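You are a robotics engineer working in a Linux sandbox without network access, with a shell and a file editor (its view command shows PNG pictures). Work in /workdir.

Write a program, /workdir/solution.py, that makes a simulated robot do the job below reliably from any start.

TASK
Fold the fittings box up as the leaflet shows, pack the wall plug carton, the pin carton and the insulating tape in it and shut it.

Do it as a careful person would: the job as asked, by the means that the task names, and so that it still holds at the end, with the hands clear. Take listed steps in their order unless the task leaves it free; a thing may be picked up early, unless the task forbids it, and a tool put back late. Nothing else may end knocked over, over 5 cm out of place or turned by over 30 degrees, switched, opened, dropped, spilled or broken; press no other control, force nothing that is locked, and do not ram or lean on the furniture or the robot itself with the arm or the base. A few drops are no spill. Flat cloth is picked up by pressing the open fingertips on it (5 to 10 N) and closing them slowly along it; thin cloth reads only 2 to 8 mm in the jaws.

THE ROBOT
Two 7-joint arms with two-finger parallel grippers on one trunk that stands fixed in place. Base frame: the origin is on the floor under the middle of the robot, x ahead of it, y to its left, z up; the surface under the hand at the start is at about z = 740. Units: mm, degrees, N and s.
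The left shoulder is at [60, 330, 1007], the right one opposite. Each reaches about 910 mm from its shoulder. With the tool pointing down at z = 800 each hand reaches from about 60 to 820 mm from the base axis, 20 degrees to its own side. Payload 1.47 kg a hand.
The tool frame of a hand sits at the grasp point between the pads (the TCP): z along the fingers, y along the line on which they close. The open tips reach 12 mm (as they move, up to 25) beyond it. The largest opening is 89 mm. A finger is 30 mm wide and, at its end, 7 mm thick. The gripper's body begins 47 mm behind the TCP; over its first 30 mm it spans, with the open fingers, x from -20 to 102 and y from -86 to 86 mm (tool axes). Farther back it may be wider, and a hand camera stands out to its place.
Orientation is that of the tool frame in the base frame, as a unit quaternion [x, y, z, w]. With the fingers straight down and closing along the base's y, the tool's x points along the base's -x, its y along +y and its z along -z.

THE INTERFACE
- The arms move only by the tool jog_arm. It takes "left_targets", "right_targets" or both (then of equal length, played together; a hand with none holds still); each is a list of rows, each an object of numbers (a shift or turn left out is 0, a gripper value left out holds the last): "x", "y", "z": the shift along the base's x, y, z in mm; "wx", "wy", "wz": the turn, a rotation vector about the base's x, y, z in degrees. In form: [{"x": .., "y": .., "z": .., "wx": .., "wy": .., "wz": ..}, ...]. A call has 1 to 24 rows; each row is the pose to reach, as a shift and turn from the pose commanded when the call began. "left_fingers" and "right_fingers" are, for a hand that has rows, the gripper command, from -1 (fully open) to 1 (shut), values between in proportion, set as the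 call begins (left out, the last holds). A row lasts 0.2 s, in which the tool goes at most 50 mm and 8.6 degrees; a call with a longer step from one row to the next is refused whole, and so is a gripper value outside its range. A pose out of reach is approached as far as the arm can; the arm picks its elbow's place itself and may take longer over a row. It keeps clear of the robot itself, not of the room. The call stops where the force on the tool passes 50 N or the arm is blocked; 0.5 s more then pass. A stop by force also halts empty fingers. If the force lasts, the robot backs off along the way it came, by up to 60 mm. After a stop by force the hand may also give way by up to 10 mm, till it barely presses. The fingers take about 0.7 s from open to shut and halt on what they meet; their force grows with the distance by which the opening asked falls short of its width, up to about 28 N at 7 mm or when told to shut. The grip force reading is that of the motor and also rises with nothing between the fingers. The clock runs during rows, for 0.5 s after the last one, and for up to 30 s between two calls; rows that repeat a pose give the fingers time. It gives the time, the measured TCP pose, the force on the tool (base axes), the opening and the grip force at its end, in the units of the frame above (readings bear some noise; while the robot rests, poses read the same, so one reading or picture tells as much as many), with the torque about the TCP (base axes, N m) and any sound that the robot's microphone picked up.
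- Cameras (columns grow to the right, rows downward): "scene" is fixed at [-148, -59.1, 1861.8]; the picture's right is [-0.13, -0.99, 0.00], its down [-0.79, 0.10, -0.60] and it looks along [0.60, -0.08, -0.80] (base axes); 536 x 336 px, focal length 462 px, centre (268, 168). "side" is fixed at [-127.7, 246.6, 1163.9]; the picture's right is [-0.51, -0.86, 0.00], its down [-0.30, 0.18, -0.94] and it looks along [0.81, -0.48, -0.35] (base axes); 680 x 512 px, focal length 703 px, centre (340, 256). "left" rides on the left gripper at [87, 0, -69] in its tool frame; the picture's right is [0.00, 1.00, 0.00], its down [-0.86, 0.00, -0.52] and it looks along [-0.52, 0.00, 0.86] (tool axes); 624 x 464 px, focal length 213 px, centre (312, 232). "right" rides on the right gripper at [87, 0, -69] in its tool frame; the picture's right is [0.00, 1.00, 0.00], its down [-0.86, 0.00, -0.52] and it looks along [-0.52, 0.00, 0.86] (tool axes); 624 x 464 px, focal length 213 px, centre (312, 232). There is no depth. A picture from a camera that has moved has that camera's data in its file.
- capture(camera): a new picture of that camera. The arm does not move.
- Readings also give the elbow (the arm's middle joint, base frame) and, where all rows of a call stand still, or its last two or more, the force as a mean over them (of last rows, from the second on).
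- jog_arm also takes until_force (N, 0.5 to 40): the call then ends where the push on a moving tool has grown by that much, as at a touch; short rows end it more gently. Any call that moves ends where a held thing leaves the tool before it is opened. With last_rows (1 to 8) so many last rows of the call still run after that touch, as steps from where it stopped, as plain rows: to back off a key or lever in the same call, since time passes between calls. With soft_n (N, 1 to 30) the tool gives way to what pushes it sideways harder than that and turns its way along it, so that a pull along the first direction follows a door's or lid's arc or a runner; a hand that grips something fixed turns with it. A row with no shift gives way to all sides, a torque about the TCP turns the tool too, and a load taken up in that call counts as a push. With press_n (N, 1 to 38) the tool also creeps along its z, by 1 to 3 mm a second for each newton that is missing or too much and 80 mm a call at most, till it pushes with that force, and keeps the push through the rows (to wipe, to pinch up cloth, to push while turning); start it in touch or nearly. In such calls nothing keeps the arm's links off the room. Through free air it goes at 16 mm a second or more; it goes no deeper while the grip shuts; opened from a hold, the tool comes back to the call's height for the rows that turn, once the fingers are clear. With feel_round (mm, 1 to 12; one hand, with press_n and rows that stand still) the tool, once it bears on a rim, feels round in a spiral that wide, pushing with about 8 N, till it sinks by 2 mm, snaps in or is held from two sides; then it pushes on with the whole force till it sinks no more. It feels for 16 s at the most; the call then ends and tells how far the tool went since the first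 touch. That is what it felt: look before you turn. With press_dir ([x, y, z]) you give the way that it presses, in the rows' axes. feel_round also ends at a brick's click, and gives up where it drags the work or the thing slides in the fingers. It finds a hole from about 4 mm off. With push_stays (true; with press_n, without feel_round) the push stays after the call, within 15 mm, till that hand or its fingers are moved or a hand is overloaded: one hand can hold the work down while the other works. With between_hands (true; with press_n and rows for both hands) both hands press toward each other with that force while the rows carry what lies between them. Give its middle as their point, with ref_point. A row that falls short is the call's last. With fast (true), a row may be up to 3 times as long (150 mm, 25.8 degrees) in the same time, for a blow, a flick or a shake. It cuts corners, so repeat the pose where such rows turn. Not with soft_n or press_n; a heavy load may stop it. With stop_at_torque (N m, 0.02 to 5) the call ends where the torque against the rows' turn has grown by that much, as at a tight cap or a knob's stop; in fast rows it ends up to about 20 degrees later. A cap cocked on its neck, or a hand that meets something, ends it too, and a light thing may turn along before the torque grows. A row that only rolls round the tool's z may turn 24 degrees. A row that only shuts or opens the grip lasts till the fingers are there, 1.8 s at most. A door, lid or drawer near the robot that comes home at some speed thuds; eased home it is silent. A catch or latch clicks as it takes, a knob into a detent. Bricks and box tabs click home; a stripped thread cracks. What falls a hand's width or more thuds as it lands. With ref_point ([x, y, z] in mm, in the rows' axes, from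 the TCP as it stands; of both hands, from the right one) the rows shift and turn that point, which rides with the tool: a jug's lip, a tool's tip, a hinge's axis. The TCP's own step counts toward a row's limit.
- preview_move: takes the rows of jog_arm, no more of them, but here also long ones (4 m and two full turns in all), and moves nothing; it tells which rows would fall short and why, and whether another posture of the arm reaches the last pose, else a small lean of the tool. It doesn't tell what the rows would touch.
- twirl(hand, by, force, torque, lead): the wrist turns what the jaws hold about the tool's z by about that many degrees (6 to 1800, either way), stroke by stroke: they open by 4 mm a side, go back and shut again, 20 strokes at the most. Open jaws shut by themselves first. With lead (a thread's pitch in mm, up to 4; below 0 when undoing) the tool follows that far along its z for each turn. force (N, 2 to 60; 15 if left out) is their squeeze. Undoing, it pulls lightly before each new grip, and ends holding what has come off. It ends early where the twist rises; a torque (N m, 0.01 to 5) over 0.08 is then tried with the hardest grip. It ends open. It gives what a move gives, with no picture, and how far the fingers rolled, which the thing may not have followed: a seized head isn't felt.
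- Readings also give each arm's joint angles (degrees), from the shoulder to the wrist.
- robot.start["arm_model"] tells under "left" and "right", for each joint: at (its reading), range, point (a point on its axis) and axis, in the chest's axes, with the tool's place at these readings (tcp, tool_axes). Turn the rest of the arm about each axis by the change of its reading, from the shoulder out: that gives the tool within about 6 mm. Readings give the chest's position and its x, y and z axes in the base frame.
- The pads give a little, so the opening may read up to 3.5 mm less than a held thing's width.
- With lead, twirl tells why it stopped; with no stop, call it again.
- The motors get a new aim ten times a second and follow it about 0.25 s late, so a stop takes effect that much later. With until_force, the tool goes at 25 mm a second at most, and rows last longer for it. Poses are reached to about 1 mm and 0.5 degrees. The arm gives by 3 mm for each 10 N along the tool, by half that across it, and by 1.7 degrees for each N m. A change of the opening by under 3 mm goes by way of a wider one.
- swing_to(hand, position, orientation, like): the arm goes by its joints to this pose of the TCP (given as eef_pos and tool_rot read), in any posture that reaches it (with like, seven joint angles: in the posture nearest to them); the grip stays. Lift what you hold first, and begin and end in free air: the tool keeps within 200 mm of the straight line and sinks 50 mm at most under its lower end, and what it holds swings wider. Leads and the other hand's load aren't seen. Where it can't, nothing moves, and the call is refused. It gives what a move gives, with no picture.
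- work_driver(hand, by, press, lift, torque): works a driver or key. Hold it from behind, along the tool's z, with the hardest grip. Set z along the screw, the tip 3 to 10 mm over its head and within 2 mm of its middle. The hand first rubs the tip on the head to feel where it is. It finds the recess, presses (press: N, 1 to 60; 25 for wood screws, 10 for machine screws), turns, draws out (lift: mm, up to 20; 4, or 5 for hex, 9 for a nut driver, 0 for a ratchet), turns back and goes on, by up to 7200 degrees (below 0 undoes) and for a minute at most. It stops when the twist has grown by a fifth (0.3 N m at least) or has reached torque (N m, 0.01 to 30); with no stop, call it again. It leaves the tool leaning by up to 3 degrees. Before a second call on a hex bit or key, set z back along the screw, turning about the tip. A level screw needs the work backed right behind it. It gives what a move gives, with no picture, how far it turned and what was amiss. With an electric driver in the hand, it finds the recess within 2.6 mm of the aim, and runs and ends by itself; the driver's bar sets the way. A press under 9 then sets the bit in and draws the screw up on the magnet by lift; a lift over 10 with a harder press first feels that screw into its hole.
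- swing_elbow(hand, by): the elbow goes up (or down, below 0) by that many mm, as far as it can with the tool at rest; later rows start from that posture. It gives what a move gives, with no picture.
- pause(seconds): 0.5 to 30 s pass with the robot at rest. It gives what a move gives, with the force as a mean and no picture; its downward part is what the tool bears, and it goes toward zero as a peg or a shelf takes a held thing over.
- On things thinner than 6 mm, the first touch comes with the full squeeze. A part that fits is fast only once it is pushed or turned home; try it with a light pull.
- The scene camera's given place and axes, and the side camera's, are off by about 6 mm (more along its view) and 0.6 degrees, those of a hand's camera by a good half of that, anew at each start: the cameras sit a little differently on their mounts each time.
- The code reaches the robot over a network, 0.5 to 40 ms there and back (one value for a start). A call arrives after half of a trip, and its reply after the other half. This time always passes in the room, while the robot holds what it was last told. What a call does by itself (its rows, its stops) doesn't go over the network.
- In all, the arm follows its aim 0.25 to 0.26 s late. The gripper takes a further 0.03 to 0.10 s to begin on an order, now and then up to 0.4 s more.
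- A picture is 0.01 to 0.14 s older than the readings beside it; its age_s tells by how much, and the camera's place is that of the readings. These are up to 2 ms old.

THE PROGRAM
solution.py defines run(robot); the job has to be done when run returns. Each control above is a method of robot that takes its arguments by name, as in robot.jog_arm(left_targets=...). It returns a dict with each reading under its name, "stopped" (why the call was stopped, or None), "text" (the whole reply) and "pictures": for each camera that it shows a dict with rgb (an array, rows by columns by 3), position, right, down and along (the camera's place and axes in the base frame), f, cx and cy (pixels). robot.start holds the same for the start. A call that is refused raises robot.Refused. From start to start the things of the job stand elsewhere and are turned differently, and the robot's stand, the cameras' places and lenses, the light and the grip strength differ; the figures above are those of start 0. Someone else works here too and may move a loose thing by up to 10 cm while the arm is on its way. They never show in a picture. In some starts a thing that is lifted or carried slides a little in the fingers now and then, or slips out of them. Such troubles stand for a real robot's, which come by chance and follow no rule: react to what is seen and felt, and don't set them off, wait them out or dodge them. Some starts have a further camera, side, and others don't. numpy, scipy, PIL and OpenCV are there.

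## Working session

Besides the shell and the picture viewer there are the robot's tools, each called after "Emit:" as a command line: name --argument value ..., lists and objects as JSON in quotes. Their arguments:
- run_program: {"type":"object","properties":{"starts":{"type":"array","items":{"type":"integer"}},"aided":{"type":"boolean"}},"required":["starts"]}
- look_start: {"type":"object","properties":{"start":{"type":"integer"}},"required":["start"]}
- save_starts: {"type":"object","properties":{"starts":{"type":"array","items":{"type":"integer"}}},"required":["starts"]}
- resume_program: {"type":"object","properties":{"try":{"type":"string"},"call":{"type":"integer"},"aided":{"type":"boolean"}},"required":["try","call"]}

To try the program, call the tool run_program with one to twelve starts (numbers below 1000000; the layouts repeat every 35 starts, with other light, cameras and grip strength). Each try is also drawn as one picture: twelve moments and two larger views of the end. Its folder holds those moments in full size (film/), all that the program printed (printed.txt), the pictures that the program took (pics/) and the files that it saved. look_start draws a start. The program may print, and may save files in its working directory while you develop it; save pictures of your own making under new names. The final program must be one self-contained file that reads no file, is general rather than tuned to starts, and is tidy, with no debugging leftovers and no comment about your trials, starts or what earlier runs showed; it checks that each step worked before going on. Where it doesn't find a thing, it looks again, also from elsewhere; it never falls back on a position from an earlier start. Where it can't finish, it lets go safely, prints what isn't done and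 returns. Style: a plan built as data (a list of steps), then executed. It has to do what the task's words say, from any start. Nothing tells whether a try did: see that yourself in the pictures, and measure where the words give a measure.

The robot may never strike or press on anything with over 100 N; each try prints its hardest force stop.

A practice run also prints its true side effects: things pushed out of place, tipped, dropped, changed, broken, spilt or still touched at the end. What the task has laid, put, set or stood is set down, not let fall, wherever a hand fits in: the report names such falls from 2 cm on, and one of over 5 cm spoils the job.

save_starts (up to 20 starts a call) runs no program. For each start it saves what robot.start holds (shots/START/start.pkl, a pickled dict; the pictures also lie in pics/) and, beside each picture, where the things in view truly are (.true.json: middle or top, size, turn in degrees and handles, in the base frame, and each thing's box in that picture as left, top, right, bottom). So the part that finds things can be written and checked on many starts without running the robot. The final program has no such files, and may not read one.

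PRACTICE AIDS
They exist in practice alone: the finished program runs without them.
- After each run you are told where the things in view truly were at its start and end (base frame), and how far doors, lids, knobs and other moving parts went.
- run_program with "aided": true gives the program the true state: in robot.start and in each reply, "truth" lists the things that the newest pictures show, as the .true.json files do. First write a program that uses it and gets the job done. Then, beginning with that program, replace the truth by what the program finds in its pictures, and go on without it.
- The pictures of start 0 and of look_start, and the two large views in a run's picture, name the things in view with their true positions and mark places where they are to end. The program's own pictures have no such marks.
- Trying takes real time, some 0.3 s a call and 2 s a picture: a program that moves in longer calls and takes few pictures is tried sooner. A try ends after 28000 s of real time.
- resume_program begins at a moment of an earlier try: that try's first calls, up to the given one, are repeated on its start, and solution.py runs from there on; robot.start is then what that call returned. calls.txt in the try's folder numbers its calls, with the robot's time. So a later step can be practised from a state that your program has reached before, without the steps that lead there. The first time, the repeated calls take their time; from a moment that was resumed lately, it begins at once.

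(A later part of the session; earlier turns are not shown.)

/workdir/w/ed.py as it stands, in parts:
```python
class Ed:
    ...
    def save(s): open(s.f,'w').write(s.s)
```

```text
truly, at the end (base frame, mm): fittings box middle [482.0, -64.0, 741.0], turned -70.0 degrees; wall plug carton middle [473.0, -35.0, 751.0], turned -160.0 degrees; fittings box inside top [485.0, -63.0, 742.0], turned -70.0 degrees; pin carton middle [496.0, -92.0, 750.0], turned -161.0 degrees; insulating tape middle [480.0, -41.0, 768.0], turned 74.0 degrees; fittings box right wall top middle [509.0, -138.0, 793.0], turned to 94.5 degrees (shut 90.0, open 0.0); fittings box right front ear middle [482.0, -148.0, 766.0], turned to 89.4 degrees (shut 90.0, open 0.0); fittings box right outer wall middle [510.0, -140.0, 767.0], turned to 89.5 degrees (shut 90.0, open 0.0); fittings box right lid wing middle [505.0, -131.0, 772.0], turned to 96.2 degrees (shut 90.0, open 0.0); fittings box right inner wall middle [508.0, -135.0, 767.0], turned to 84.7 degrees (shut 90.0, open 0.0); fittings box right back ear middle [534.0, -129.0, 765.0], turned to 89.4 degrees (shut 90.0, open 0.0); fittings box front wall middle [435.0, -82.0, 767.0], turned to 86.7 degrees (shut 90.0, open 0.0); fittings box tuck flap middle [438.0, -81.0, 766.0], turned to 88.5 degrees (shut 90.0, open 0.0); fittings box lid middle [481.0, -64.0, 791.0], turned to 91.0 degrees (shut 90.0, open 0.0)
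truly, parts that move: fittings box right front ear turns from 90 (shut) to 0 (open) degrees: -0 at the start, -0 to 162.3 on the way, 89.4 at the end; fittings box right inner wall turns from 90 (shut) to 0 (open) degrees: -0 at the start, -0 to 105.9 on the way, 84.7 at the end; fittings box right wall top turns from 90 (shut) to 0 (open) degrees: -0 at the start, -0 to 103 on the way, 94.5 at the end; fittings box right outer wall turns from 90 (shut) to 0 (open) degrees: -0 at the start, -1.8 to 90.7 on the way, 89.5 at the end; fittings box front wall turns from 90 (shut) to 0 (open) degrees: 0 at the start, -0.4 to 89.5 on the way, 86.7 at the end; fittings box right back ear turns from 90 (shut) to 0 (open) degrees: 0 at the start, -0.3 to 172 on the way, 89.4 at the end; fittings box back wall turns from 90 (shut) to 0 (open) degrees: -0 at the start, -0 to 141 on the way, 91.5 at the end; fittings box right lid wing turns from 90 (shut) to 0 (open) degrees: 0 at the start, 0 to 166.5 on the way, 96.2 at the end
The box is folded, packed and shut.

start 3520: the program ran to its end; ended at 647 s after 342 calls; force stops 0; side effects: none; picture: runs/083_start3520/film.png
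truly, at the start (base frame, mm): fittings box middle [603.0, -55.0, 741.0], turned -111.0 degrees; wall plug carton middle [770.0, 94.0, 749.0], turned -11.0 degrees; fittings box inside top [606.0, -56.0, 742.0], turned -111.0 degrees; pin carton middle [736.0, -352.0, 748.0], turned 118.0 degrees; insulating tape middle [662.0, 176.0, 748.0], turned -150.0 degrees; fittings box left front ear middle [570.0, 64.0, 741.0], turned to -0.0 degrees (shut 90.0, open 0.0); fittings box right front ear middle [499.0, -122.0, 741.0], turned to -0.0 degrees (shut 90.0, open 0.0); fittings box right inner wall middle [545.0, -207.0, 741.0], turned to -0.0 degrees (shut 90.0, open 0.0); fittings box right wall top middle [554.0, -181.0, 741.0], turned to -0.0 degrees (shut 90.0, open 0.0); fittings box right outer wall middle [564.0, -155.0, 741.0], turned to -0.0 degrees (shut 90.0, open 0.0); fittings box left inner wall middle [661.0, 97.0, 741.0], turned to -0.0 degrees (shut 90.0, open 0.0); fittings box left wall top middle [651.0, 71.0, 741.0], turned to -0.0 degrees (shut 90.0, open 0.0); fittings box left outer wall middle [641.0, 45.0, 741.0], turned to -0.0 degrees (shut 90.0, open 0.0); fittings box front wall middle [533.0, -28.0, 741.0], turned to 0.0 degrees (shut 90.0, open 0.0); fittings box right back ear middle [635.0, -174.0, 741.0], turned to 0.0 degrees (shut 90.0, open 0.0); fittings box left back ear middle [706.0, 12.0, 741.0], turned to 0.0 degrees (shut 90.0, open 0.0)
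truly, at the end (base frame, mm): fittings box middle [557.0, -21.0, 741.0], turned -86.0 degrees; wall plug carton middle [558.0, 7.0, 751.0], turned 5.0 degrees; fittings box inside top [561.0, -21.0, 742.0], turned -86.0 degrees; pin carton middle [564.0, -54.0, 750.0], turned -176.0 degrees; insulating tape middle [563.0, 3.0, 768.0], turned -83.0 degrees; wide washer middle [560.0, -503.0, 759.0], turned 0.0 degrees; wide washer middle [560.0, -558.0, 759.0], turned 0.0 degrees; washer holder middle [560.0, -585.0, 751.0], turned -90.0 degrees; wide washer middle [560.0, -613.0, 759.0], turned 0.0 degrees; wide washer middle [560.0, -668.0, 759.0], turned 0.0 degrees; fittings box right wall top middle [562.0, -100.0, 793.0], turned to 93.1 degrees (shut 90.0, open 0.0); fittings box right front ear middle [534.0, -102.0, 766.0], turned to 89.4 degrees (shut 90.0, open 0.0); shelf bracket middle [699.0, -495.0, 780.0], turned -86.0 degrees; fittings box right outer wall middle [563.0, -102.0, 767.0], turned to 89.5 degrees (shut 90.0, open 0.0); fittings box right inner wall middle [562.0, -97.0, 767.0], turned to 86.1 degrees (shut 90.0, open 0.0); fittings box right lid wing middle [561.0, -91.0, 772.0], turned to 96.4 degrees (shut 90.0, open 0.0)
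truly, parts that move: fittings box left front ear turns from 90 (shut) to 0 (open) degrees: -0 at the start, -0 to 162 on the way, 89.4 at the end; fittings box right front ear turns from 90 (shut) to 0 (open) degrees: -0 at the start, -0 to 161.2 on the way, 89.4 at the end; fittings box right inner wall turns from 90 (shut) to 0 (open) degrees: -0 at the start, -0 to 107 on the way, 86.1 at the end; fittings box right wall top turns from 90 (shut) to 0 (open) degrees: -0 at the start, -0 to 102.9 on the way, 93.1 at the end; fittings box right outer wall turns from 90 (shut) to 0 (open) degrees: -0 at the start, -2 to 90.7 on the way, 89.5 at the end; fittings box left inner wall turns from 90 (shut) to 0 (open) degrees: -0 at the start, -0.1 to 107 on the way, 84.6 at the end; fittings box left wall top turns from 90 (shut) to 0 (open) degrees: -0 at the start, -0.1 to 103.1 on the way, 94.5 at the end; fittings box left outer wall turns from 90 (shut) to 0 (open) degrees: -0 at the start, -0 to 90.6 on the way, 89.5 at the end
The box is folded, packed and shut.

start 3523: the program ran to its end; ended at 562 s after 313 calls; force stops 0; side effects: none; picture: runs/083_start3523/film.png
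truly, at the start (base frame, mm): fittings box middle [509.0, -53.0, 741.0], turned -27.0 degrees; wall plug carton middle [588.0, 142.0, 751.0], turned 73.0 degrees; fittings box inside top [511.0, -50.0, 742.0], turned -27.0 degrees; pin carton middle [845.0, -135.0, 748.0], turned 168.0 degrees; insulating tape middle [536.0, 232.0, 748.0], turned -142.0 degrees; fittings box right front ear middle [565.0, -163.0, 741.0], turned to -0.0 degrees (shut 90.0, open 0.0); fittings box front wall middle [476.0, -120.0, 741.0], turned to -0.0 degrees (shut 90.0, open 0.0); fittings box right outer wall middle [605.0, -102.0, 741.0], turned to -0.0 degrees (shut 90.0, open 0.0); fittings box right wall top middle [630.0, -115.0, 741.0], turned to -0.0 degrees (shut 90.0, open 0.0); fittings box right inner wall middle [655.0, -127.0, 741.0], turned to -0.0 degrees (shut 90.0, open 0.0); fittings box right back ear middle [631.0, -33.0, 741.0], turned to 0.0 degrees (shut 90.0, open 0.0); fittings box left front ear middle [388.0, -74.0, 741.0], turned to -0.0 degrees (shut 90.0, open 0.0); fittings box back wall middle [543.0, 13.0, 741.0], turned to -0.0 degrees (shut 90.0, open 0.0); fittings box left lid wing middle [495.0, 121.0, 741.0], turned to 0.0 degrees (shut 90.0, open 0.0); fittings box left outer wall middle [414.0, -5.0, 741.0], turned to -0.0 degrees (shut 90.0, open 0.0); fittings box left wall top middle [388.0, 8.0, 741.0], turned to 0.0 degrees (shut 90.0, open 0.0)
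truly, at the end (base frame, mm): fittings box middle [477.0, -60.0, 741.0], turned -70.0 degrees; wall plug carton middle [469.0, -31.0, 751.0], turned 21.0 degrees; fittings box inside top [481.0, -58.0, 742.0], turned -70.0 degrees; pin carton middle [492.0, -89.0, 750.0], turned -159.0 degrees; insulating tape middle [478.0, -35.0, 768.0], turned -133.0 degrees; fittings box right wall top middle [504.0, -133.0, 793.0], turned to 94.3 degrees (shut 90.0, open 0.0); fittings box right front ear middle [476.0, -144.0, 767.0], turned to 89.4 degrees (shut 90.0, open 0.0); fittings box right outer wall middle [505.0, -135.0, 767.0], turned to 89.5 degrees (shut 90.0, open 0.0); fittings box right lid wing middle [501.0, -125.0, 772.0], turned to 97.1 degrees (shut 90.0, open 0.0); fittings box right inner wall middle [503.0, -131.0, 767.0], turned to 84.9 degrees (shut 90.0, open 0.0); fittings box right back ear middle [530.0, -124.0, 765.0], turned to 89.4 degrees (shut 90.0, open 0.0); fittings box front wall middle [429.0, -77.0, 766.0], turned to 84.4 degrees (shut 90.0, open 0.0); fittings box tuck flap middle [433.0, -76.0, 766.0], turned to 88.4 degrees (shut 90.0, open 0.0); fittings box lid middle [477.0, -60.0, 791.0], turned to 91.0 degrees (shut 90.0, open 0.0)
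truly, parts that move: fittings box right front ear turns from 90 (shut) to 0 (open) degrees: -0 at the start, -0 to 160.1 on the way, 89.4 at the end; fittings box front wall turns from 90 (shut) to 0 (open) degrees: -0 at the start, -0.2 to 88.5 on the way, 84.4 at the end; fittings box right outer wall turns from 90 (shut) to 0 (open) degrees: -0 at the start, -1.2 to 90.7 on the way, 89.5 at the end; fittings box right wall top turns from 90 (shut) to 0 (open) degrees: -0 at the start, -0 to 102.8 on the way, 94.3 at the end; fittings box right inner wall turns from 90 (shut) to 0 (open) degrees: -0 at the start, -0 to 105.4 on the way, 84.9 at the end; fittings box right back ear turns from 90 (shut) to 0 (open) degrees: 0 at the start, -0.2 to 172 on the way, 89.4 at the end; fittings box left front ear turns from 90 (shut) to 0 (open) degrees: -0 at the start, -0 to 164.9 on the way, 89.4 at the end; fittings box back wall turns from 90 (shut) to 0 (open) degrees: -0 at the start, -0.1 to 140.3 on the way, 91.5 at the end
The box is folded, packed and shut.

start 3526: the program ran to its end; ended at 589 s after 320 calls; force stops 0; side effects: none; picture: runs/083_start3526/film.png
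truly, at the start (base frame, mm): fittings box middle [635.0, -262.0, 741.0], turned -41.0 degrees; wall plug carton middle [618.0, 13.0, 749.0], turned 61.0 degrees; fittings box inside top [638.0, -259.0, 742.0], turned -41.0 degrees; pin carton middle [840.0, -261.0, 748.0], turned -48.0 degrees; insulating tape middle [557.0, -58.0, 748.0], turned 22.0 degrees; fittings box left inner wall middle [512.0, -156.0, 741.0], turned to -0.0 degrees (shut 90.0, open 0.0); fittings box left wall top middle [533.0, -174.0, 741.0], turned to -0.0 degrees (shut 90.0, open 0.0); fittings box left back ear middle [608.0, -142.0, 741.0], turned to 0.0 degrees (shut 90.0, open 0.0); fittings box left lid wing middle [664.0, -89.0, 741.0], turned to 0.0 degrees (shut 90.0, open 0.0); fittings box left outer wall middle [554.0, -192.0, 741.0], turned to -0.0 degrees (shut 90.0, open 0.0); fittings box left front ear middle [513.0, -252.0, 741.0], turned to -0.0 degrees (shut 90.0, open 0.0); fittings box front wall middle [587.0, -318.0, 741.0], turned to 0.0 degrees (shut 90.0, open 0.0); fittings box back wall middle [684.0, -206.0, 741.0], turned to -0.0 degrees (shut 90.0, open 0.0); fittings box lid middle [732.0, -150.0, 741.0], turned to -0.0 degrees (shut 90.0, open 0.0); fittings box tuck flap middle [778.0, -97.0, 741.0], turned to -0.0 degrees (shut 90.0, open 0.0); box leaflet middle [859.0, -1.0, 873.0], turned -46.0 degrees
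truly, at the end (base frame, mm): fittings box middle [473.0, -123.0, 741.0], turned -74.0 degrees; wall plug carton middle [470.0, -93.0, 751.0], turned 17.0 degrees; fittings box inside top [477.0, -122.0, 742.0], turned -74.0 degrees; pin carton middle [486.0, -154.0, 750.0], turned 16.0 degrees; insulating tape middle [474.0, -101.0, 768.0], turned -146.0 degrees; fittings box right wall top middle [495.0, -199.0, 793.0], turned to 94.9 degrees (shut 90.0, open 0.0); fittings box right front ear middle [467.0, -207.0, 766.0], turned to 89.4 degrees (shut 90.0, open 0.0); fittings box right outer wall middle [496.0, -201.0, 767.0], turned to 89.5 degrees (shut 90.0, open 0.0); fittings box right lid wing middle [492.0, -191.0, 772.0], turned to 96.3 degrees (shut 90.0, open 0.0); fittings box right inner wall middle [494.0, -196.0, 767.0], turned to 84.3 degrees (shut 90.0, open 0.0); fittings box right back ear middle [521.0, -191.0, 765.0], turned to 89.4 degrees (shut 90.0, open 0.0); fittings box front wall middle [425.0, -137.0, 767.0], turned to 86.8 degrees (shut 90.0, open 0.0); fittings box tuck flap middle [428.0, -136.0, 766.0], turned to 88.5 degrees (shut 90.0, open 0.0); fittings box lid middle [473.0, -123.0, 791.0], turned to 91.0 degrees (shut 90.0, open 0.0); fittings box back wall middle [519.0, -110.0, 767.0], turned to 91.5 degrees (shut 90.0, open 0.0); fittings box left wall top middle [452.0, -48.0, 793.0], turned to 94.0 degrees (shut 90.0, open 0.0)
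truly, parts that move: fittings box left inner wall turns from 90 (shut) to 0 (open) degrees: -0 at the start, -0.1 to 105.5 on the way, 85.2 at the end; fittings box left wall top turns from 90 (shut) to 0 (open) degrees: -0 at the start, -0.1 to 103.2 on the way, 94 at the end; fittings box left back ear turns from 90 (shut) to 0 (open) degrees: 0 at the start, 0 to 158.6 on the way, 89.4 at the end; fittings box left lid wing turns from 90 (shut) to 0 (open) degrees: 0 at the start, -0.7 to 166.3 on the way, 95.7 at the end; fittings box left outer wall turns from 90 (shut) to 0 (open) degrees: -0 at the start, -0 to 90.6 on the way, 89.5 at the end; fittings box left front ear turns from 90 (shut) to 0 (open) degrees: -0 at the start, -0 to 165.2 on the way, 89.4 at the end; fittings box front wall turns from 90 (shut) to 0 (open) degrees: 0 at the start, -0.8 to 89.8 on the way, 86.8 at the end; fittings box back wall turns from 90 (shut) to 0 (open) degrees: -0 at the start, -0 to 140.9 on the way, 91.5 at the end
The box is folded, packed and shut.

start 3529: the program ran to its end; ended at 632 s after 339 calls; force stops 0; side effects: none; picture: runs/083_start3529/film.png
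truly, at the start (base frame, mm): fittings box middle [494.0, -88.0, 741.0], turned -71.0 degrees; wall plug carton middle [442.0, 77.0, 751.0], turned -105.0 degrees; fittings box inside top [497.0, -86.0, 742.0], turned -71.0 degrees; pin carton middle [875.0, -199.0, 748.0], turned 18.0 degrees; insulating tape middle [553.0, 135.0, 748.0], turned -97.0 degrees; fittings box right front ear middle [457.0, -205.0, 741.0], turned to -0.0 degrees (shut 90.0, open 0.0); fittings box front wall middle [423.0, -112.0, 741.0], turned to 0.0 degrees (shut 90.0, open 0.0); fittings box right outer wall middle [528.0, -189.0, 741.0], turned to -0.0 degrees (shut 90.0, open 0.0); fittings box left inner wall middle [440.0, 66.0, 741.0], turned to -0.0 degrees (shut 90.0, open 0.0); fittings box right wall top middle [538.0, -216.0, 741.0], turned to -0.0 degrees (shut 90.0, open 0.0); fittings box right inner wall middle [547.0, -242.0, 741.0], turned to -0.0 degrees (shut 90.0, open 0.0); fittings box left wall top middle [449.0, 40.0, 741.0], turned to -0.0 degrees (shut 90.0, open 0.0); fittings box left outer wall middle [459.0, 13.0, 741.0], turned to -0.0 degrees (shut 90.0, open 0.0); fittings box left back ear middle [530.0, 30.0, 741.0], turned to 0.0 degrees (shut 90.0, open 0.0); fittings box right back ear middle [595.0, -158.0, 741.0], turned to 0.0 degrees (shut 90.0, open 0.0); fittings box left front ear middle [392.0, -18.0, 741.0], turned to -0.0 degrees (shut 90.0, open 0.0)
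truly, at the end (base frame, mm): fittings box middle [478.0, -63.0, 741.0], turned -70.0 degrees; wall plug carton middle [471.0, -34.0, 751.0], turned -160.0 degrees; fittings box inside top [482.0, -61.0, 742.0], turned -70.0 degrees; pin carton middle [492.0, -90.0, 750.0], turned 20.0 degrees; insulating tape middle [478.0, -40.0, 768.0], turned -176.0 degrees; fittings box right wall top middle [505.0, -137.0, 793.0], turned to 94.1 degrees (shut 90.0, open 0.0); fittings box right front ear middle [477.0, -147.0, 767.0], turned to 89.4 degrees (shut 90.0, open 0.0); fittings box right outer wall middle [506.0, -139.0, 767.0], turned to 89.5 degrees (shut 90.0, open 0.0); fittings box right lid wing middle [502.0, -129.0, 772.0], turned to 96.9 degrees (shut 90.0, open 0.0); fittings box right inner wall middle [504.0, -134.0, 767.0], turned to 85.1 degrees (shut 90.0, open 0.0); fittings box right back ear middle [530.0, -127.0, 765.0], turned to 89.4 degrees (shut 90.0, open 0.0); fittings box front wall middle [431.0, -80.0, 767.0], turned to 86.0 degrees (shut 90.0, open 0.0); fittings box tuck flap middle [434.0, -79.0, 766.0], turned to 88.4 degrees (shut 90.0, open 0.0); fittings box lid middle [478.0, -63.0, 791.0], turned to 91.0 degrees (shut 90.0, open 0.0)
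truly, parts that move: fittings box right front ear turns from 90 (shut) to 0 (open) degrees: -0 at the start, -0 to 163.9 on the way, 89.4 at the end; fittings box front wall turns from 90 (shut) to 0 (open) degrees: 0 at the start, -0.6 to 89.6 on the way, 86 at the end; fittings box right outer wall turns from 90 (shut) to 0 (open) degrees: -0 at the start, -1.6 to 90.7 on the way, 89.5 at the end; fittings box left inner wall turns from 90 (shut) to 0 (open) degrees: -0 at the start, -0 to 108.5 on the way, 83.9 at the end; fittings box right wall top turns from 90 (shut) to 0 (open) degrees: -0 at the start, -0 to 102.8 on the way, 94.1 at the end; fittings box right inner wall turns from 90 (shut) to 0 (open) degrees: -0 at the start, -0 to 105.5 on the way, 85.1 at the end; fittings box left wall top turns from 90 (shut) to 0 (open) degrees: -0 at the start, -0 to 103.3 on the way, 95.2 at the end; fittings box left outer wall turns from 90 (shut) to 0 (open) degrees: -0 at the start, -0 to 90.6 on the way, 89.5 at the end
The box is folded, packed and shut.

start 3531: the program ran to its end; ended at 626 s after 345 calls; force stops 0; side effects: none; picture: runs/083_start3531/film.png
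truly, at the start (base frame, mm): fittings box middle [603.0, -82.0, 741.0], turned -10.0 degrees; wall plug carton middle [604.0, 256.0, 749.0], turned -70.0 degrees; fittings box inside top [604.0, -78.0, 742.0], turned -10.0 degrees; pin carton middle [816.0, -307.0, 748.0], turned 113.0 degrees; insulating tape middle [515.0, 186.0, 748.0], turned -5.0 degrees; fittings box left front ear middle [493.0, -137.0, 741.0], turned to -0.0 degrees (shut 90.0, open 0.0); fittings box left outer wall middle [497.0, -64.0, 741.0], turned to -0.0 degrees (shut 90.0, open 0.0); fittings box left wall top middle [470.0, -59.0, 741.0], turned to -0.0 degrees (shut 90.0, open 0.0); fittings box left inner wall middle [442.0, -55.0, 741.0], turned to -0.0 degrees (shut 90.0, open 0.0); fittings box front wall middle [590.0, -155.0, 741.0], turned to 0.0 degrees (shut 90.0, open 0.0); fittings box left back ear middle [518.0, 6.0, 741.0], turned to 0.0 degrees (shut 90.0, open 0.0); fittings box right front ear middle [688.0, -171.0, 741.0], turned to -0.0 degrees (shut 90.0, open 0.0); fittings box back wall middle [616.0, -9.0, 741.0], turned to -0.0 degrees (shut 90.0, open 0.0); fittings box right outer wall middle [708.0, -101.0, 741.0], turned to -0.0 degrees (shut 90.0, open 0.0); fittings box left lid wing middle [538.0, 80.0, 741.0], turned to 0.0 degrees (shut 90.0, open 0.0); fittings box right wall top middle [736.0, -105.0, 741.0], turned to -0.0 degrees (shut 90.0, open 0.0)
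truly, at the end (base frame, mm): fittings box middle [509.0, -18.0, 741.0], turned -73.0 degrees; wall plug carton middle [501.0, 12.0, 751.0], turned -163.0 degrees; fittings box inside top [512.0, -17.0, 742.0], turned -73.0 degrees; pin carton middle [519.0, -48.0, 750.0], turned -163.0 degrees; insulating tape middle [509.0, 5.0, 768.0], turned -88.0 degrees; fittings box right wall top middle [532.0, -94.0, 793.0], turned to 94.2 degrees (shut 90.0, open 0.0); fittings box right front ear middle [504.0, -102.0, 766.0], turned to 89.4 degrees (shut 90.0, open 0.0); fittings box right outer wall middle [532.0, -96.0, 767.0], turned to 89.5 degrees (shut 90.0, open 0.0); fittings box left wall top middle [486.0, 57.0, 793.0], turned to 95.6 degrees (shut 90.0, open 0.0); fittings box right inner wall middle [531.0, -91.0, 767.0], turned to 85.0 degrees (shut 90.0, open 0.0); fittings box right lid wing middle [529.0, -86.0, 772.0], turned to 95.3 degrees (shut 90.0, open 0.0); fittings box left outer wall middle [485.0, 59.0, 767.0], turned to 89.5 degrees (shut 90.0, open 0.0)
truly, parts that move: fittings box left front ear turns from 90 (shut) to 0 (open) degrees: -0 at the start, -0 to 164.2 on the way, 89.4 at the end; fittings box left outer wall turns from 90 (shut) to 0 (open) degrees: -0 at the start, -0 to 90.6 on the way, 89.5 at the end; fittings box left wall top turns from 90 (shut) to 0 (open) degrees: -0 at the start, -0 to 103.1 on the way, 95.6 at the end; fittings box left inner wall turns from 90 (shut) to 0 (open) degrees: -0 at the start, -0 to 105.8 on the way, 83.5 at the end; fittings box front wall turns from 90 (shut) to 0 (open) degrees: 0 at the start, -0.6 to 89.9 on the way, 87 at the end; fittings box left back ear turns from 90 (shut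) to 0 (open) degrees: 0 at the start, 0 to 159 on the way, 89.4 at the end; fittings box right front ear turns from 90 (shut) to 0 (open) degrees: -0 at the start, -0 to 161.8 on the way, 89.4 at the end; fittings box back wall turns from 90 (shut) to 0 (open) degrees: -0 at the start, -0 to 140.4 on the way, 91.5 at the end
The box is folded, packed and shut.

start 3534: the program ran to its end; ended at 578 s after 312 calls; force stops 0; side effects: none; picture: runs/083_start3534/film.png
truly, at the start (base frame, mm): fittings box middle [516.0, -188.0, 741.0], turned -58.0 degrees; wall plug carton middle [509.0, 18.0, 749.0], turned 131.0 degrees; fittings box inside top [519.0, -186.0, 742.0], turned -58.0 degrees; pin carton middle [780.0, -250.0, 748.0], turned -180.0 degrees; insulating tape middle [494.0, 154.0, 748.0], turned -97.0 degrees; fittings box left inner wall middle [431.0, -49.0, 741.0], turned to -0.0 degrees (shut 90.0, open 0.0); fittings box left wall top middle [445.0, -73.0, 741.0], turned to -0.0 degrees (shut 90.0, open 0.0); fittings box right front ear middle [506.0, -311.0, 741.0], turned to -0.0 degrees (shut 90.0, open 0.0); fittings box left back ear middle [526.0, -66.0, 741.0], turned to 0.0 degrees (shut 90.0, open 0.0); fittings box left outer wall middle [460.0, -97.0, 741.0], turned to -0.0 degrees (shut 90.0, open 0.0); fittings box front wall middle [453.0, -227.0, 741.0], turned to 0.0 degrees (shut 90.0, open 0.0); fittings box left lid wing middle [595.0, -32.0, 741.0], turned to 0.0 degrees (shut 90.0, open 0.0); fittings box right outer wall middle [572.0, -280.0, 741.0], turned to -0.0 degrees (shut 90.0, open 0.0); fittings box right wall top middle [587.0, -304.0, 741.0], turned to -0.0 degrees (shut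 90.0, open 0.0); fittings box right inner wall middle [601.0, -327.0, 741.0], turned to -0.0 degrees (shut 90.0, open 0.0); fittings box left front ear middle [402.0, -142.0, 741.0], turned to -0.0 degrees (shut 90.0, open 0.0)
truly, at the end (base frame, mm): fittings box middle [443.0, -109.0, 741.0], turned -70.0 degrees; wall plug carton middle [434.0, -79.0, 751.0], turned -160.0 degrees; fittings box inside top [447.0, -108.0, 742.0], turned -70.0 degrees; pin carton middle [458.0, -136.0, 750.0], turned -161.0 degrees; insulating tape middle [444.0, -87.0, 768.0], turned -107.0 degrees; fittings box right wall top middle [470.0, -183.0, 793.0], turned to 94.5 degrees (shut 90.0, open 0.0); fittings box right front ear middle [442.0, -193.0, 766.0], turned to 89.4 degrees (shut 90.0, open 0.0); fittings box right outer wall middle [470.0, -185.0, 767.0], turned to 89.5 degrees (shut 90.0, open 0.0); fittings box right lid wing middle [466.0, -176.0, 772.0], turned to 95.9 degrees (shut 90.0, open 0.0); fittings box right inner wall middle [469.0, -180.0, 767.0], turned to 84.7 degrees (shut 90.0, open 0.0); fittings box right back ear middle [495.0, -174.0, 765.0], turned to 89.4 degrees (shut 90.0, open 0.0); fittings box front wall middle [396.0, -126.0, 767.0], turned to 87.5 degrees (shut 90.0, open 0.0); fittings box lid middle [443.0, -109.0, 791.0], turned to 91.0 degrees (shut 90.0, open 0.0); fittings box tuck flap middle [399.0, -125.0, 766.0], turned to 88.5 degrees (shut 90.0, open 0.0); fittings box back wall middle [488.0, -93.0, 767.0], turned to 91.5 degrees (shut 90.0, open 0.0); fittings box left wall top middle [416.0, -35.0, 793.0], turned to 94.7 degrees (shut 90.0, open 0.0)
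truly, parts that move: fittings box left inner wall turns from 90 (shut) to 0 (open) degrees: -0 at the start, -0 to 106.9 on the way, 84.5 at the end; fittings box left wall top turns from 90 (shut) to 0 (open) degrees: -0 at the start, -0 to 102.3 on the way, 94.7 at the end; fittings box right front ear turns from 90 (shut) to 0 (open) degrees: -0 at the start, -0 to 164.8 on the way, 89.4 at the end; fittings box left back ear turns from 90 (shut) to 0 (open) degrees: 0 at the start, 0 to 161.9 on the way, 89.4 at the end; fittings box left outer wall turns from 90 (shut) to 0 (open) degrees: -0 at the start, -0 to 90.7 on the way, 89.5 at the end; fittings box front wall turns from 90 (shut) to 0 (open) degrees: 0 at the start, -1.1 to 90 on the way, 87.5 at the end; fittings box left lid wing turns from 90 (shut) to 0 (open) degrees: 0 at the start, -1.1 to 162.9 on the way, 94.1 at the end; fittings box right outer wall turns from 90 (shut) to 0 (open) degrees: -0 at the start, -1.8 to 90.8 on the way, 89.5 at the end
The box is folded, packed and shut.
```

```bash
cd /workdir; ls runs/083_start3503/film runs/083_start3503; cat > w/ends.py <<'EOF'
# montage of the last film frames: ends.py RUN
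import sys,glob
from PIL import Image, ImageDraw
ds=sorted(sum((glob.glob(f'/workdir/runs/{r}*') for r in sys.argv[1:]),[]))
W,H=400,250; im=Image.new('RGB',(4*W,H*((len(ds)+3)//4)))
for i,d in enumerate(ds):
    fs=sorted(glob.glob(d+'/film/*')); a=Image.open(fs[-1]).convert('RGB').resize((W,H),Image.LANCZOS)
    ImageDraw.Draw(a).text((4,4),d.split('start')[1],fill='cyan'); im.paste(a,(i%4*W,i//4*H))
im.save('/workdir/w/a.png')
EOF
python3 w/ends.py 083; python3 -c "
from PIL import Image; import glob
print([(f.split('/')[-1],Image.open(f).size) for f in sorted(glob.glob('runs/083_start3503/film/*'))][-3:])"
```

```text
runs/083_start3503:
calls.txt
film
film.png
pics
printed.txt
solution.py

runs/083_start3503/film:
00_0s.png
01_28s.png
02_74s.png
03_98s.png
04_128s.png
05_165s.png
06_207s.png
07_256s.png
08_318s.png
09_373s.png
10_464s.png
11_563s.png
[('09_373s.png', (640, 400)), ('10_464s.png', (640, 400)), ('11_563s.png', (640, 400))]
```

View /workdir/w/a.png

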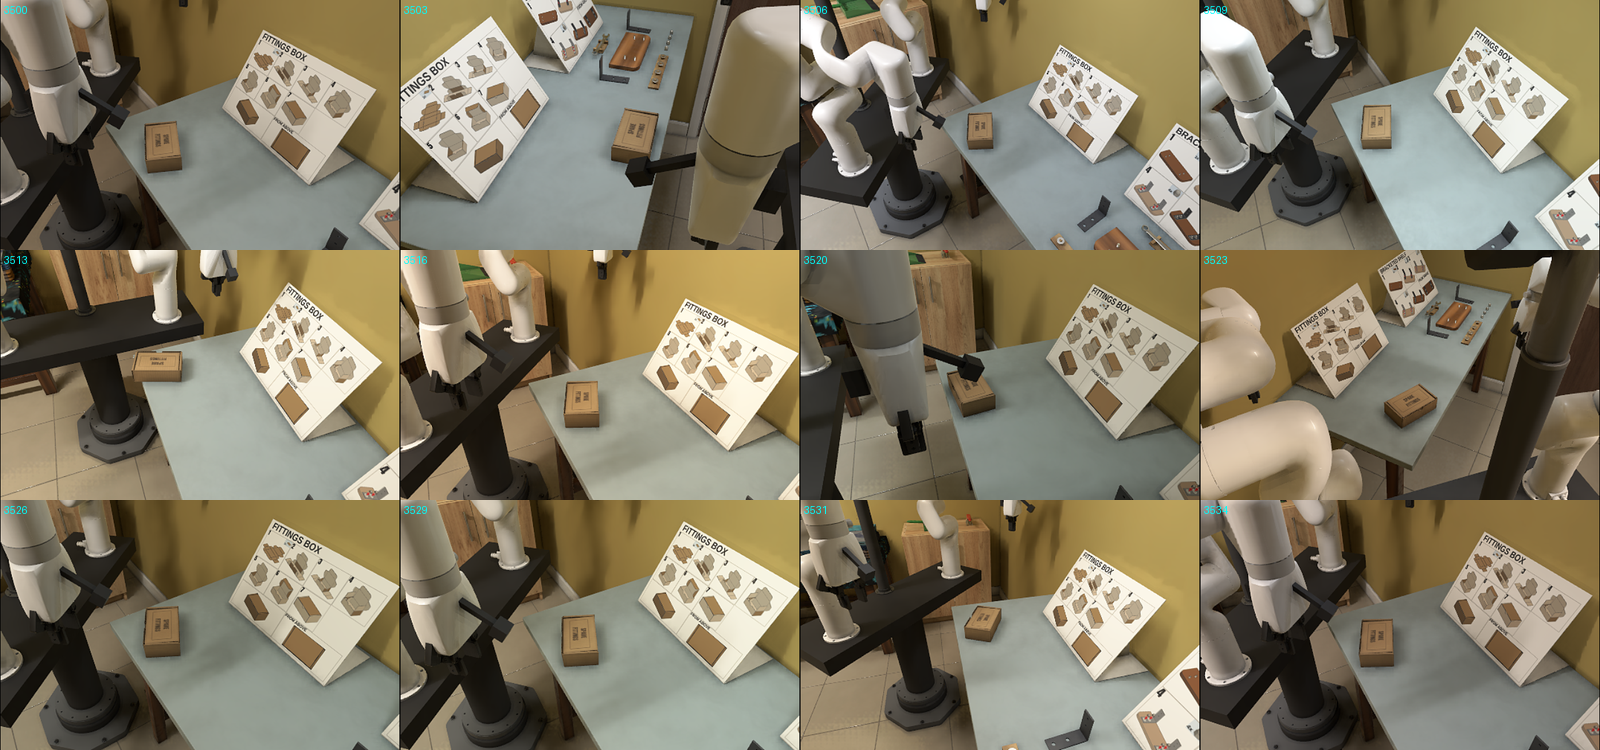

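Emit:
run_program --starts '[4201,4202,4204,4205,4207,4208,4210,4211,4212,4214,4215,4217]'

```text
start 4201: the program ran to its end; ended at 595 s after 328 calls; force stops 0; side effects: none; picture: runs/084_start4201/film.png
truly, at the start (base frame, mm): fittings box middle [575.0, -197.0, 741.0], turned -43.0 degrees; wall plug carton middle [474.0, 30.0, 749.0], turned -161.0 degrees; fittings box inside top [578.0, -194.0, 742.0], turned -43.0 degrees; pin carton middle [877.0, -255.0, 748.0], turned 26.0 degrees; insulating tape middle [569.0, 96.0, 748.0], turned 166.0 degrees; fittings box right front ear middle [597.0, -318.0, 741.0], turned to -0.0 degrees (shut 90.0, open 0.0); fittings box front wall middle [524.0, -250.0, 741.0], turned to -0.0 degrees (shut 90.0, open 0.0); fittings box right outer wall middle [653.0, -270.0, 741.0], turned to -0.0 degrees (shut 90.0, open 0.0); fittings box right wall top middle [673.0, -290.0, 741.0], turned to -0.0 degrees (shut 90.0, open 0.0); fittings box right inner wall middle [693.0, -309.0, 741.0], turned to -0.0 degrees (shut 90.0, open 0.0); fittings box left inner wall middle [457.0, -85.0, 741.0], turned to -0.0 degrees (shut 90.0, open 0.0); fittings box left front ear middle [453.0, -181.0, 741.0], turned to -0.0 degrees (shut 90.0, open 0.0); fittings box right back ear middle [697.0, -212.0, 741.0], turned to 0.0 degrees (shut 90.0, open 0.0); fittings box back wall middle [626.0, -142.0, 741.0], turned to -0.0 degrees (shut 90.0, open 0.0); fittings box left back ear middle [553.0, -76.0, 741.0], turned to 0.0 degrees (shut 90.0, open 0.0); fittings box left wall top middle [477.0, -104.0, 741.0], turned to -0.0 degrees (shut 90.0, open 0.0)
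truly, at the end (base frame, mm): fittings box middle [493.0, -79.0, 741.0], turned -73.0 degrees; wall plug carton middle [487.0, -51.0, 751.0], turned -163.0 degrees; fittings box inside top [496.0, -77.0, 742.0], turned -73.0 degrees; pin carton middle [505.0, -108.0, 750.0], turned 17.0 degrees; insulating tape middle [496.0, -56.0, 768.0], turned 170.0 degrees; fittings box right wall top middle [515.0, -154.0, 793.0], turned to 94.4 degrees (shut 90.0, open 0.0); fittings box right front ear middle [488.0, -162.0, 766.0], turned to 89.4 degrees (shut 90.0, open 0.0); fittings box right outer wall middle [516.0, -156.0, 767.0], turned to 89.5 degrees (shut 90.0, open 0.0); fittings box right lid wing middle [512.0, -146.0, 772.0], turned to 96.4 degrees (shut 90.0, open 0.0); fittings box right inner wall middle [515.0, -151.0, 767.0], turned to 84.7 degrees (shut 90.0, open 0.0); fittings box right back ear middle [541.0, -146.0, 765.0], turned to 89.4 degrees (shut 90.0, open 0.0); fittings box front wall middle [445.0, -93.0, 767.0], turned to 87.0 degrees (shut 90.0, open 0.0); fittings box tuck flap middle [448.0, -92.0, 766.0], turned to 88.5 degrees (shut 90.0, open 0.0); fittings box lid middle [492.0, -79.0, 791.0], turned to 91.0 degrees (shut 90.0, open 0.0)
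truly, parts that move: fittings box right front ear turns from 90 (shut) to 0 (open) degrees: -0 at the start, -0 to 165.1 on the way, 89.4 at the end; fittings box front wall turns from 90 (shut) to 0 (open) degrees: -0 at the start, -0.8 to 90.1 on the way, 87 at the end; fittings box right outer wall turns from 90 (shut) to 0 (open) degrees: -0 at the start, -1.7 to 90.7 on the way, 89.5 at the end; fittings box right wall top turns from 90 (shut) to 0 (open) degrees: -0 at the start, -0 to 102.8 on the way, 94.4 at the end; fittings box right inner wall turns from 90 (shut) to 0 (open) degrees: -0 at the start, -0 to 106.3 on the way, 84.7 at the end; fittings box left inner wall turns from 90 (shut) to 0 (open) degrees: -0 at the start, -0 to 105.7 on the way, 84.6 at the end; fittings box left front ear turns from 90 (shut) to 0 (open) degrees: -0 at the start, -0 to 165.9 on the way, 89.4 at the end; fittings box right back ear turns from 90 (shut) to 0 (open) degrees: 0 at the start, -0.4 to 172 on the way, 89.4 at the end
The box is folded, packed and shut.

start 4202: the program ran to its end; ended at 598 s after 327 calls; force stops 0; side effects: none; picture: runs/084_start4202/film.png
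truly, at the start (base frame, mm): fittings box middle [584.0, 12.0, 741.0], turned -91.0 degrees; wall plug carton middle [789.0, 210.0, 749.0], turned 81.0 degrees; fittings box inside top [588.0, 12.0, 742.0], turned -91.0 degrees; pin carton middle [793.0, -242.0, 748.0], turned -41.0 degrees; insulating tape middle [672.0, 275.0, 748.0], turned 79.0 degrees; fittings box left inner wall middle [586.0, 175.0, 741.0], turned to -0.0 degrees (shut 90.0, open 0.0); fittings box left wall top middle [586.0, 147.0, 741.0], turned to -0.0 degrees (shut 90.0, open 0.0); fittings box left outer wall middle [585.0, 119.0, 741.0], turned to -0.0 degrees (shut 90.0, open 0.0); fittings box left front ear middle [513.0, 112.0, 741.0], turned to -0.0 degrees (shut 90.0, open 0.0); fittings box left back ear middle [658.0, 110.0, 741.0], turned to 0.0 degrees (shut 90.0, open 0.0); fittings box right front ear middle [510.0, -86.0, 741.0], turned to -0.0 degrees (shut 90.0, open 0.0); fittings box right wall top middle [582.0, -123.0, 741.0], turned to -0.0 degrees (shut 90.0, open 0.0); fittings box right inner wall middle [582.0, -151.0, 741.0], turned to -0.0 degrees (shut 90.0, open 0.0); fittings box right outer wall middle [582.0, -95.0, 741.0], turned to -0.0 degrees (shut 90.0, open 0.0); fittings box left lid wing middle [734.0, 101.0, 741.0], turned to 0.0 degrees (shut 90.0, open 0.0); fittings box front wall middle [510.0, 13.0, 741.0], turned to 0.0 degrees (shut 90.0, open 0.0)
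truly, at the end (base frame, mm): fittings box middle [556.0, -6.0, 741.0], turned -86.0 degrees; wall plug carton middle [557.0, 26.0, 751.0], turned 4.0 degrees; fittings box inside top [560.0, -5.0, 742.0], turned -86.0 degrees; pin carton middle [561.0, -38.0, 750.0], turned 3.0 degrees; insulating tape middle [561.0, 17.0, 768.0], turned 75.0 degrees; wide washer middle [560.0, -403.0, 759.0], turned 0.0 degrees; wide washer middle [560.0, -458.0, 759.0], turned 0.0 degrees; wide washer middle [560.0, -513.0, 759.0], turned 0.0 degrees; washer holder middle [560.0, -485.0, 751.0], turned -90.0 degrees; wide washer middle [560.0, -568.0, 759.0], turned 0.0 degrees; dome nut middle [560.0, -650.0, 748.0], turned 0.0 degrees; shelf bracket middle [699.0, -395.0, 780.0], turned -86.0 degrees; dome nut middle [560.0, -697.0, 748.0], turned 25.0 degrees; fittings box right wall top middle [561.0, -84.0, 793.0], turned to 93.7 degrees (shut 90.0, open 0.0); fittings box right front ear middle [532.0, -86.0, 766.0], turned to 89.4 degrees (shut 90.0, open 0.0); fittings box left wall top middle [550.0, 73.0, 793.0], turned to 91.3 degrees (shut 90.0, open 0.0)
truly, parts that move: fittings box left inner wall turns from 90 (shut) to 0 (open) degrees: -0 at the start, -0 to 108.4 on the way, 87.9 at the end; fittings box left wall top turns from 90 (shut) to 0 (open) degrees: -0 at the start, -0 to 103.4 on the way, 91.3 at the end; fittings box left outer wall turns from 90 (shut) to 0 (open) degrees: -0 at the start, -0.1 to 90.6 on the way, 89.5 at the end; fittings box left front ear turns from 90 (shut) to 0 (open) degrees: -0 at the start, -0 to 161.2 on the way, 89.4 at the end; fittings box left back ear turns from 90 (shut) to 0 (open) degrees: 0 at the start,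 0 to 159.3 on the way, 89.4 at the end; fittings box right front ear turns from 90 (shut) to 0 (open) degrees: -0 at the start, -0 to 159.7 on the way, 89.4 at the end; fittings box right wall top turns from 90 (shut) to 0 (open) degrees: -0 at the start, -0 to 102.8 on the way, 93.7 at the end; fittings box right inner wall turns from 90 (shut) to 0 (open) degrees: -0 at the start, -0 to 106.3 on the way, 85.4 at the end
The box is folded, packed and shut.

start 4204: the program ran to its end; ended at 590 s after 330 calls; force stops 0; side effects: none; picture: runs/084_start4204/film.png
truly, at the start (base frame, mm): fittings box middle [551.0, -139.0, 741.0], turned -29.0 degrees; wall plug carton middle [520.0, 159.0, 749.0], turned -156.0 degrees; fittings box inside top [553.0, -136.0, 742.0], turned -29.0 degrees; pin carton middle [898.0, -147.0, 748.0], turned -108.0 degrees; insulating tape middle [444.0, 94.0, 748.0], turned -163.0 degrees; fittings box left front ear middle [429.0, -154.0, 741.0], turned to -0.0 degrees (shut 90.0, open 0.0); fittings box front wall middle [515.0, -204.0, 741.0], turned to 0.0 degrees (shut 90.0, open 0.0); fittings box left outer wall middle [458.0, -87.0, 741.0], turned to -0.0 degrees (shut 90.0, open 0.0); fittings box left wall top middle [433.0, -73.0, 741.0], turned to -0.0 degrees (shut 90.0, open 0.0); fittings box left inner wall middle [409.0, -59.0, 741.0], turned to -0.0 degrees (shut 90.0, open 0.0); fittings box left back ear middle [500.0, -27.0, 741.0], turned to 0.0 degrees (shut 90.0, open 0.0); fittings box left lid wing middle [544.0, 36.0, 741.0], turned to 0.0 degrees (shut 90.0, open 0.0); fittings box right front ear middle [602.0, -251.0, 741.0], turned to -0.0 degrees (shut 90.0,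 open 0.0); fittings box back wall middle [588.0, -74.0, 741.0], turned to -0.0 degrees (shut 90.0, open 0.0); fittings box right outer wall middle [644.0, -192.0, 741.0], turned to -0.0 degrees (shut 90.0, open 0.0); fittings box right wall top middle [669.0, -206.0, 741.0], turned to -0.0 degrees (shut 90.0, open 0.0)
truly, at the end (base frame, mm): fittings box middle [475.0, -76.0, 741.0], turned -71.0 degrees; wall plug carton middle [469.0, -49.0, 751.0], turned -161.0 degrees; fittings box inside top [479.0, -75.0, 742.0], turned -71.0 degrees; pin carton middle [490.0, -105.0, 750.0], turned 19.0 degrees; insulating tape middle [476.0, -54.0, 768.0], turned 155.0 degrees; fittings box right wall top middle [501.0, -151.0, 793.0], turned to 94.8 degrees (shut 90.0, open 0.0); fittings box right front ear middle [474.0, -160.0, 766.0], turned to 89.4 degrees (shut 90.0, open 0.0); fittings box right outer wall middle [502.0, -153.0, 767.0], turned to 89.5 degrees (shut 90.0, open 0.0); fittings box right lid wing middle [498.0, -143.0, 772.0], turned to 96.0 degrees (shut 90.0, open 0.0); fittings box right inner wall middle [500.0, -148.0, 767.0], turned to 84.4 degrees (shut 90.0, open 0.0); fittings box right back ear middle [526.0, -141.0, 765.0], turned to 89.4 degrees (shut 90.0, open 0.0); fittings box front wall middle [428.0, -93.0, 767.0], turned to 87.1 degrees (shut 90.0, open 0.0); fittings box tuck flap middle [431.0, -92.0, 766.0], turned to 88.5 degrees (shut 90.0, open 0.0); fittings box lid middle [475.0, -76.0, 791.0], turned to 91.0 degrees (shut 90.0, open 0.0)
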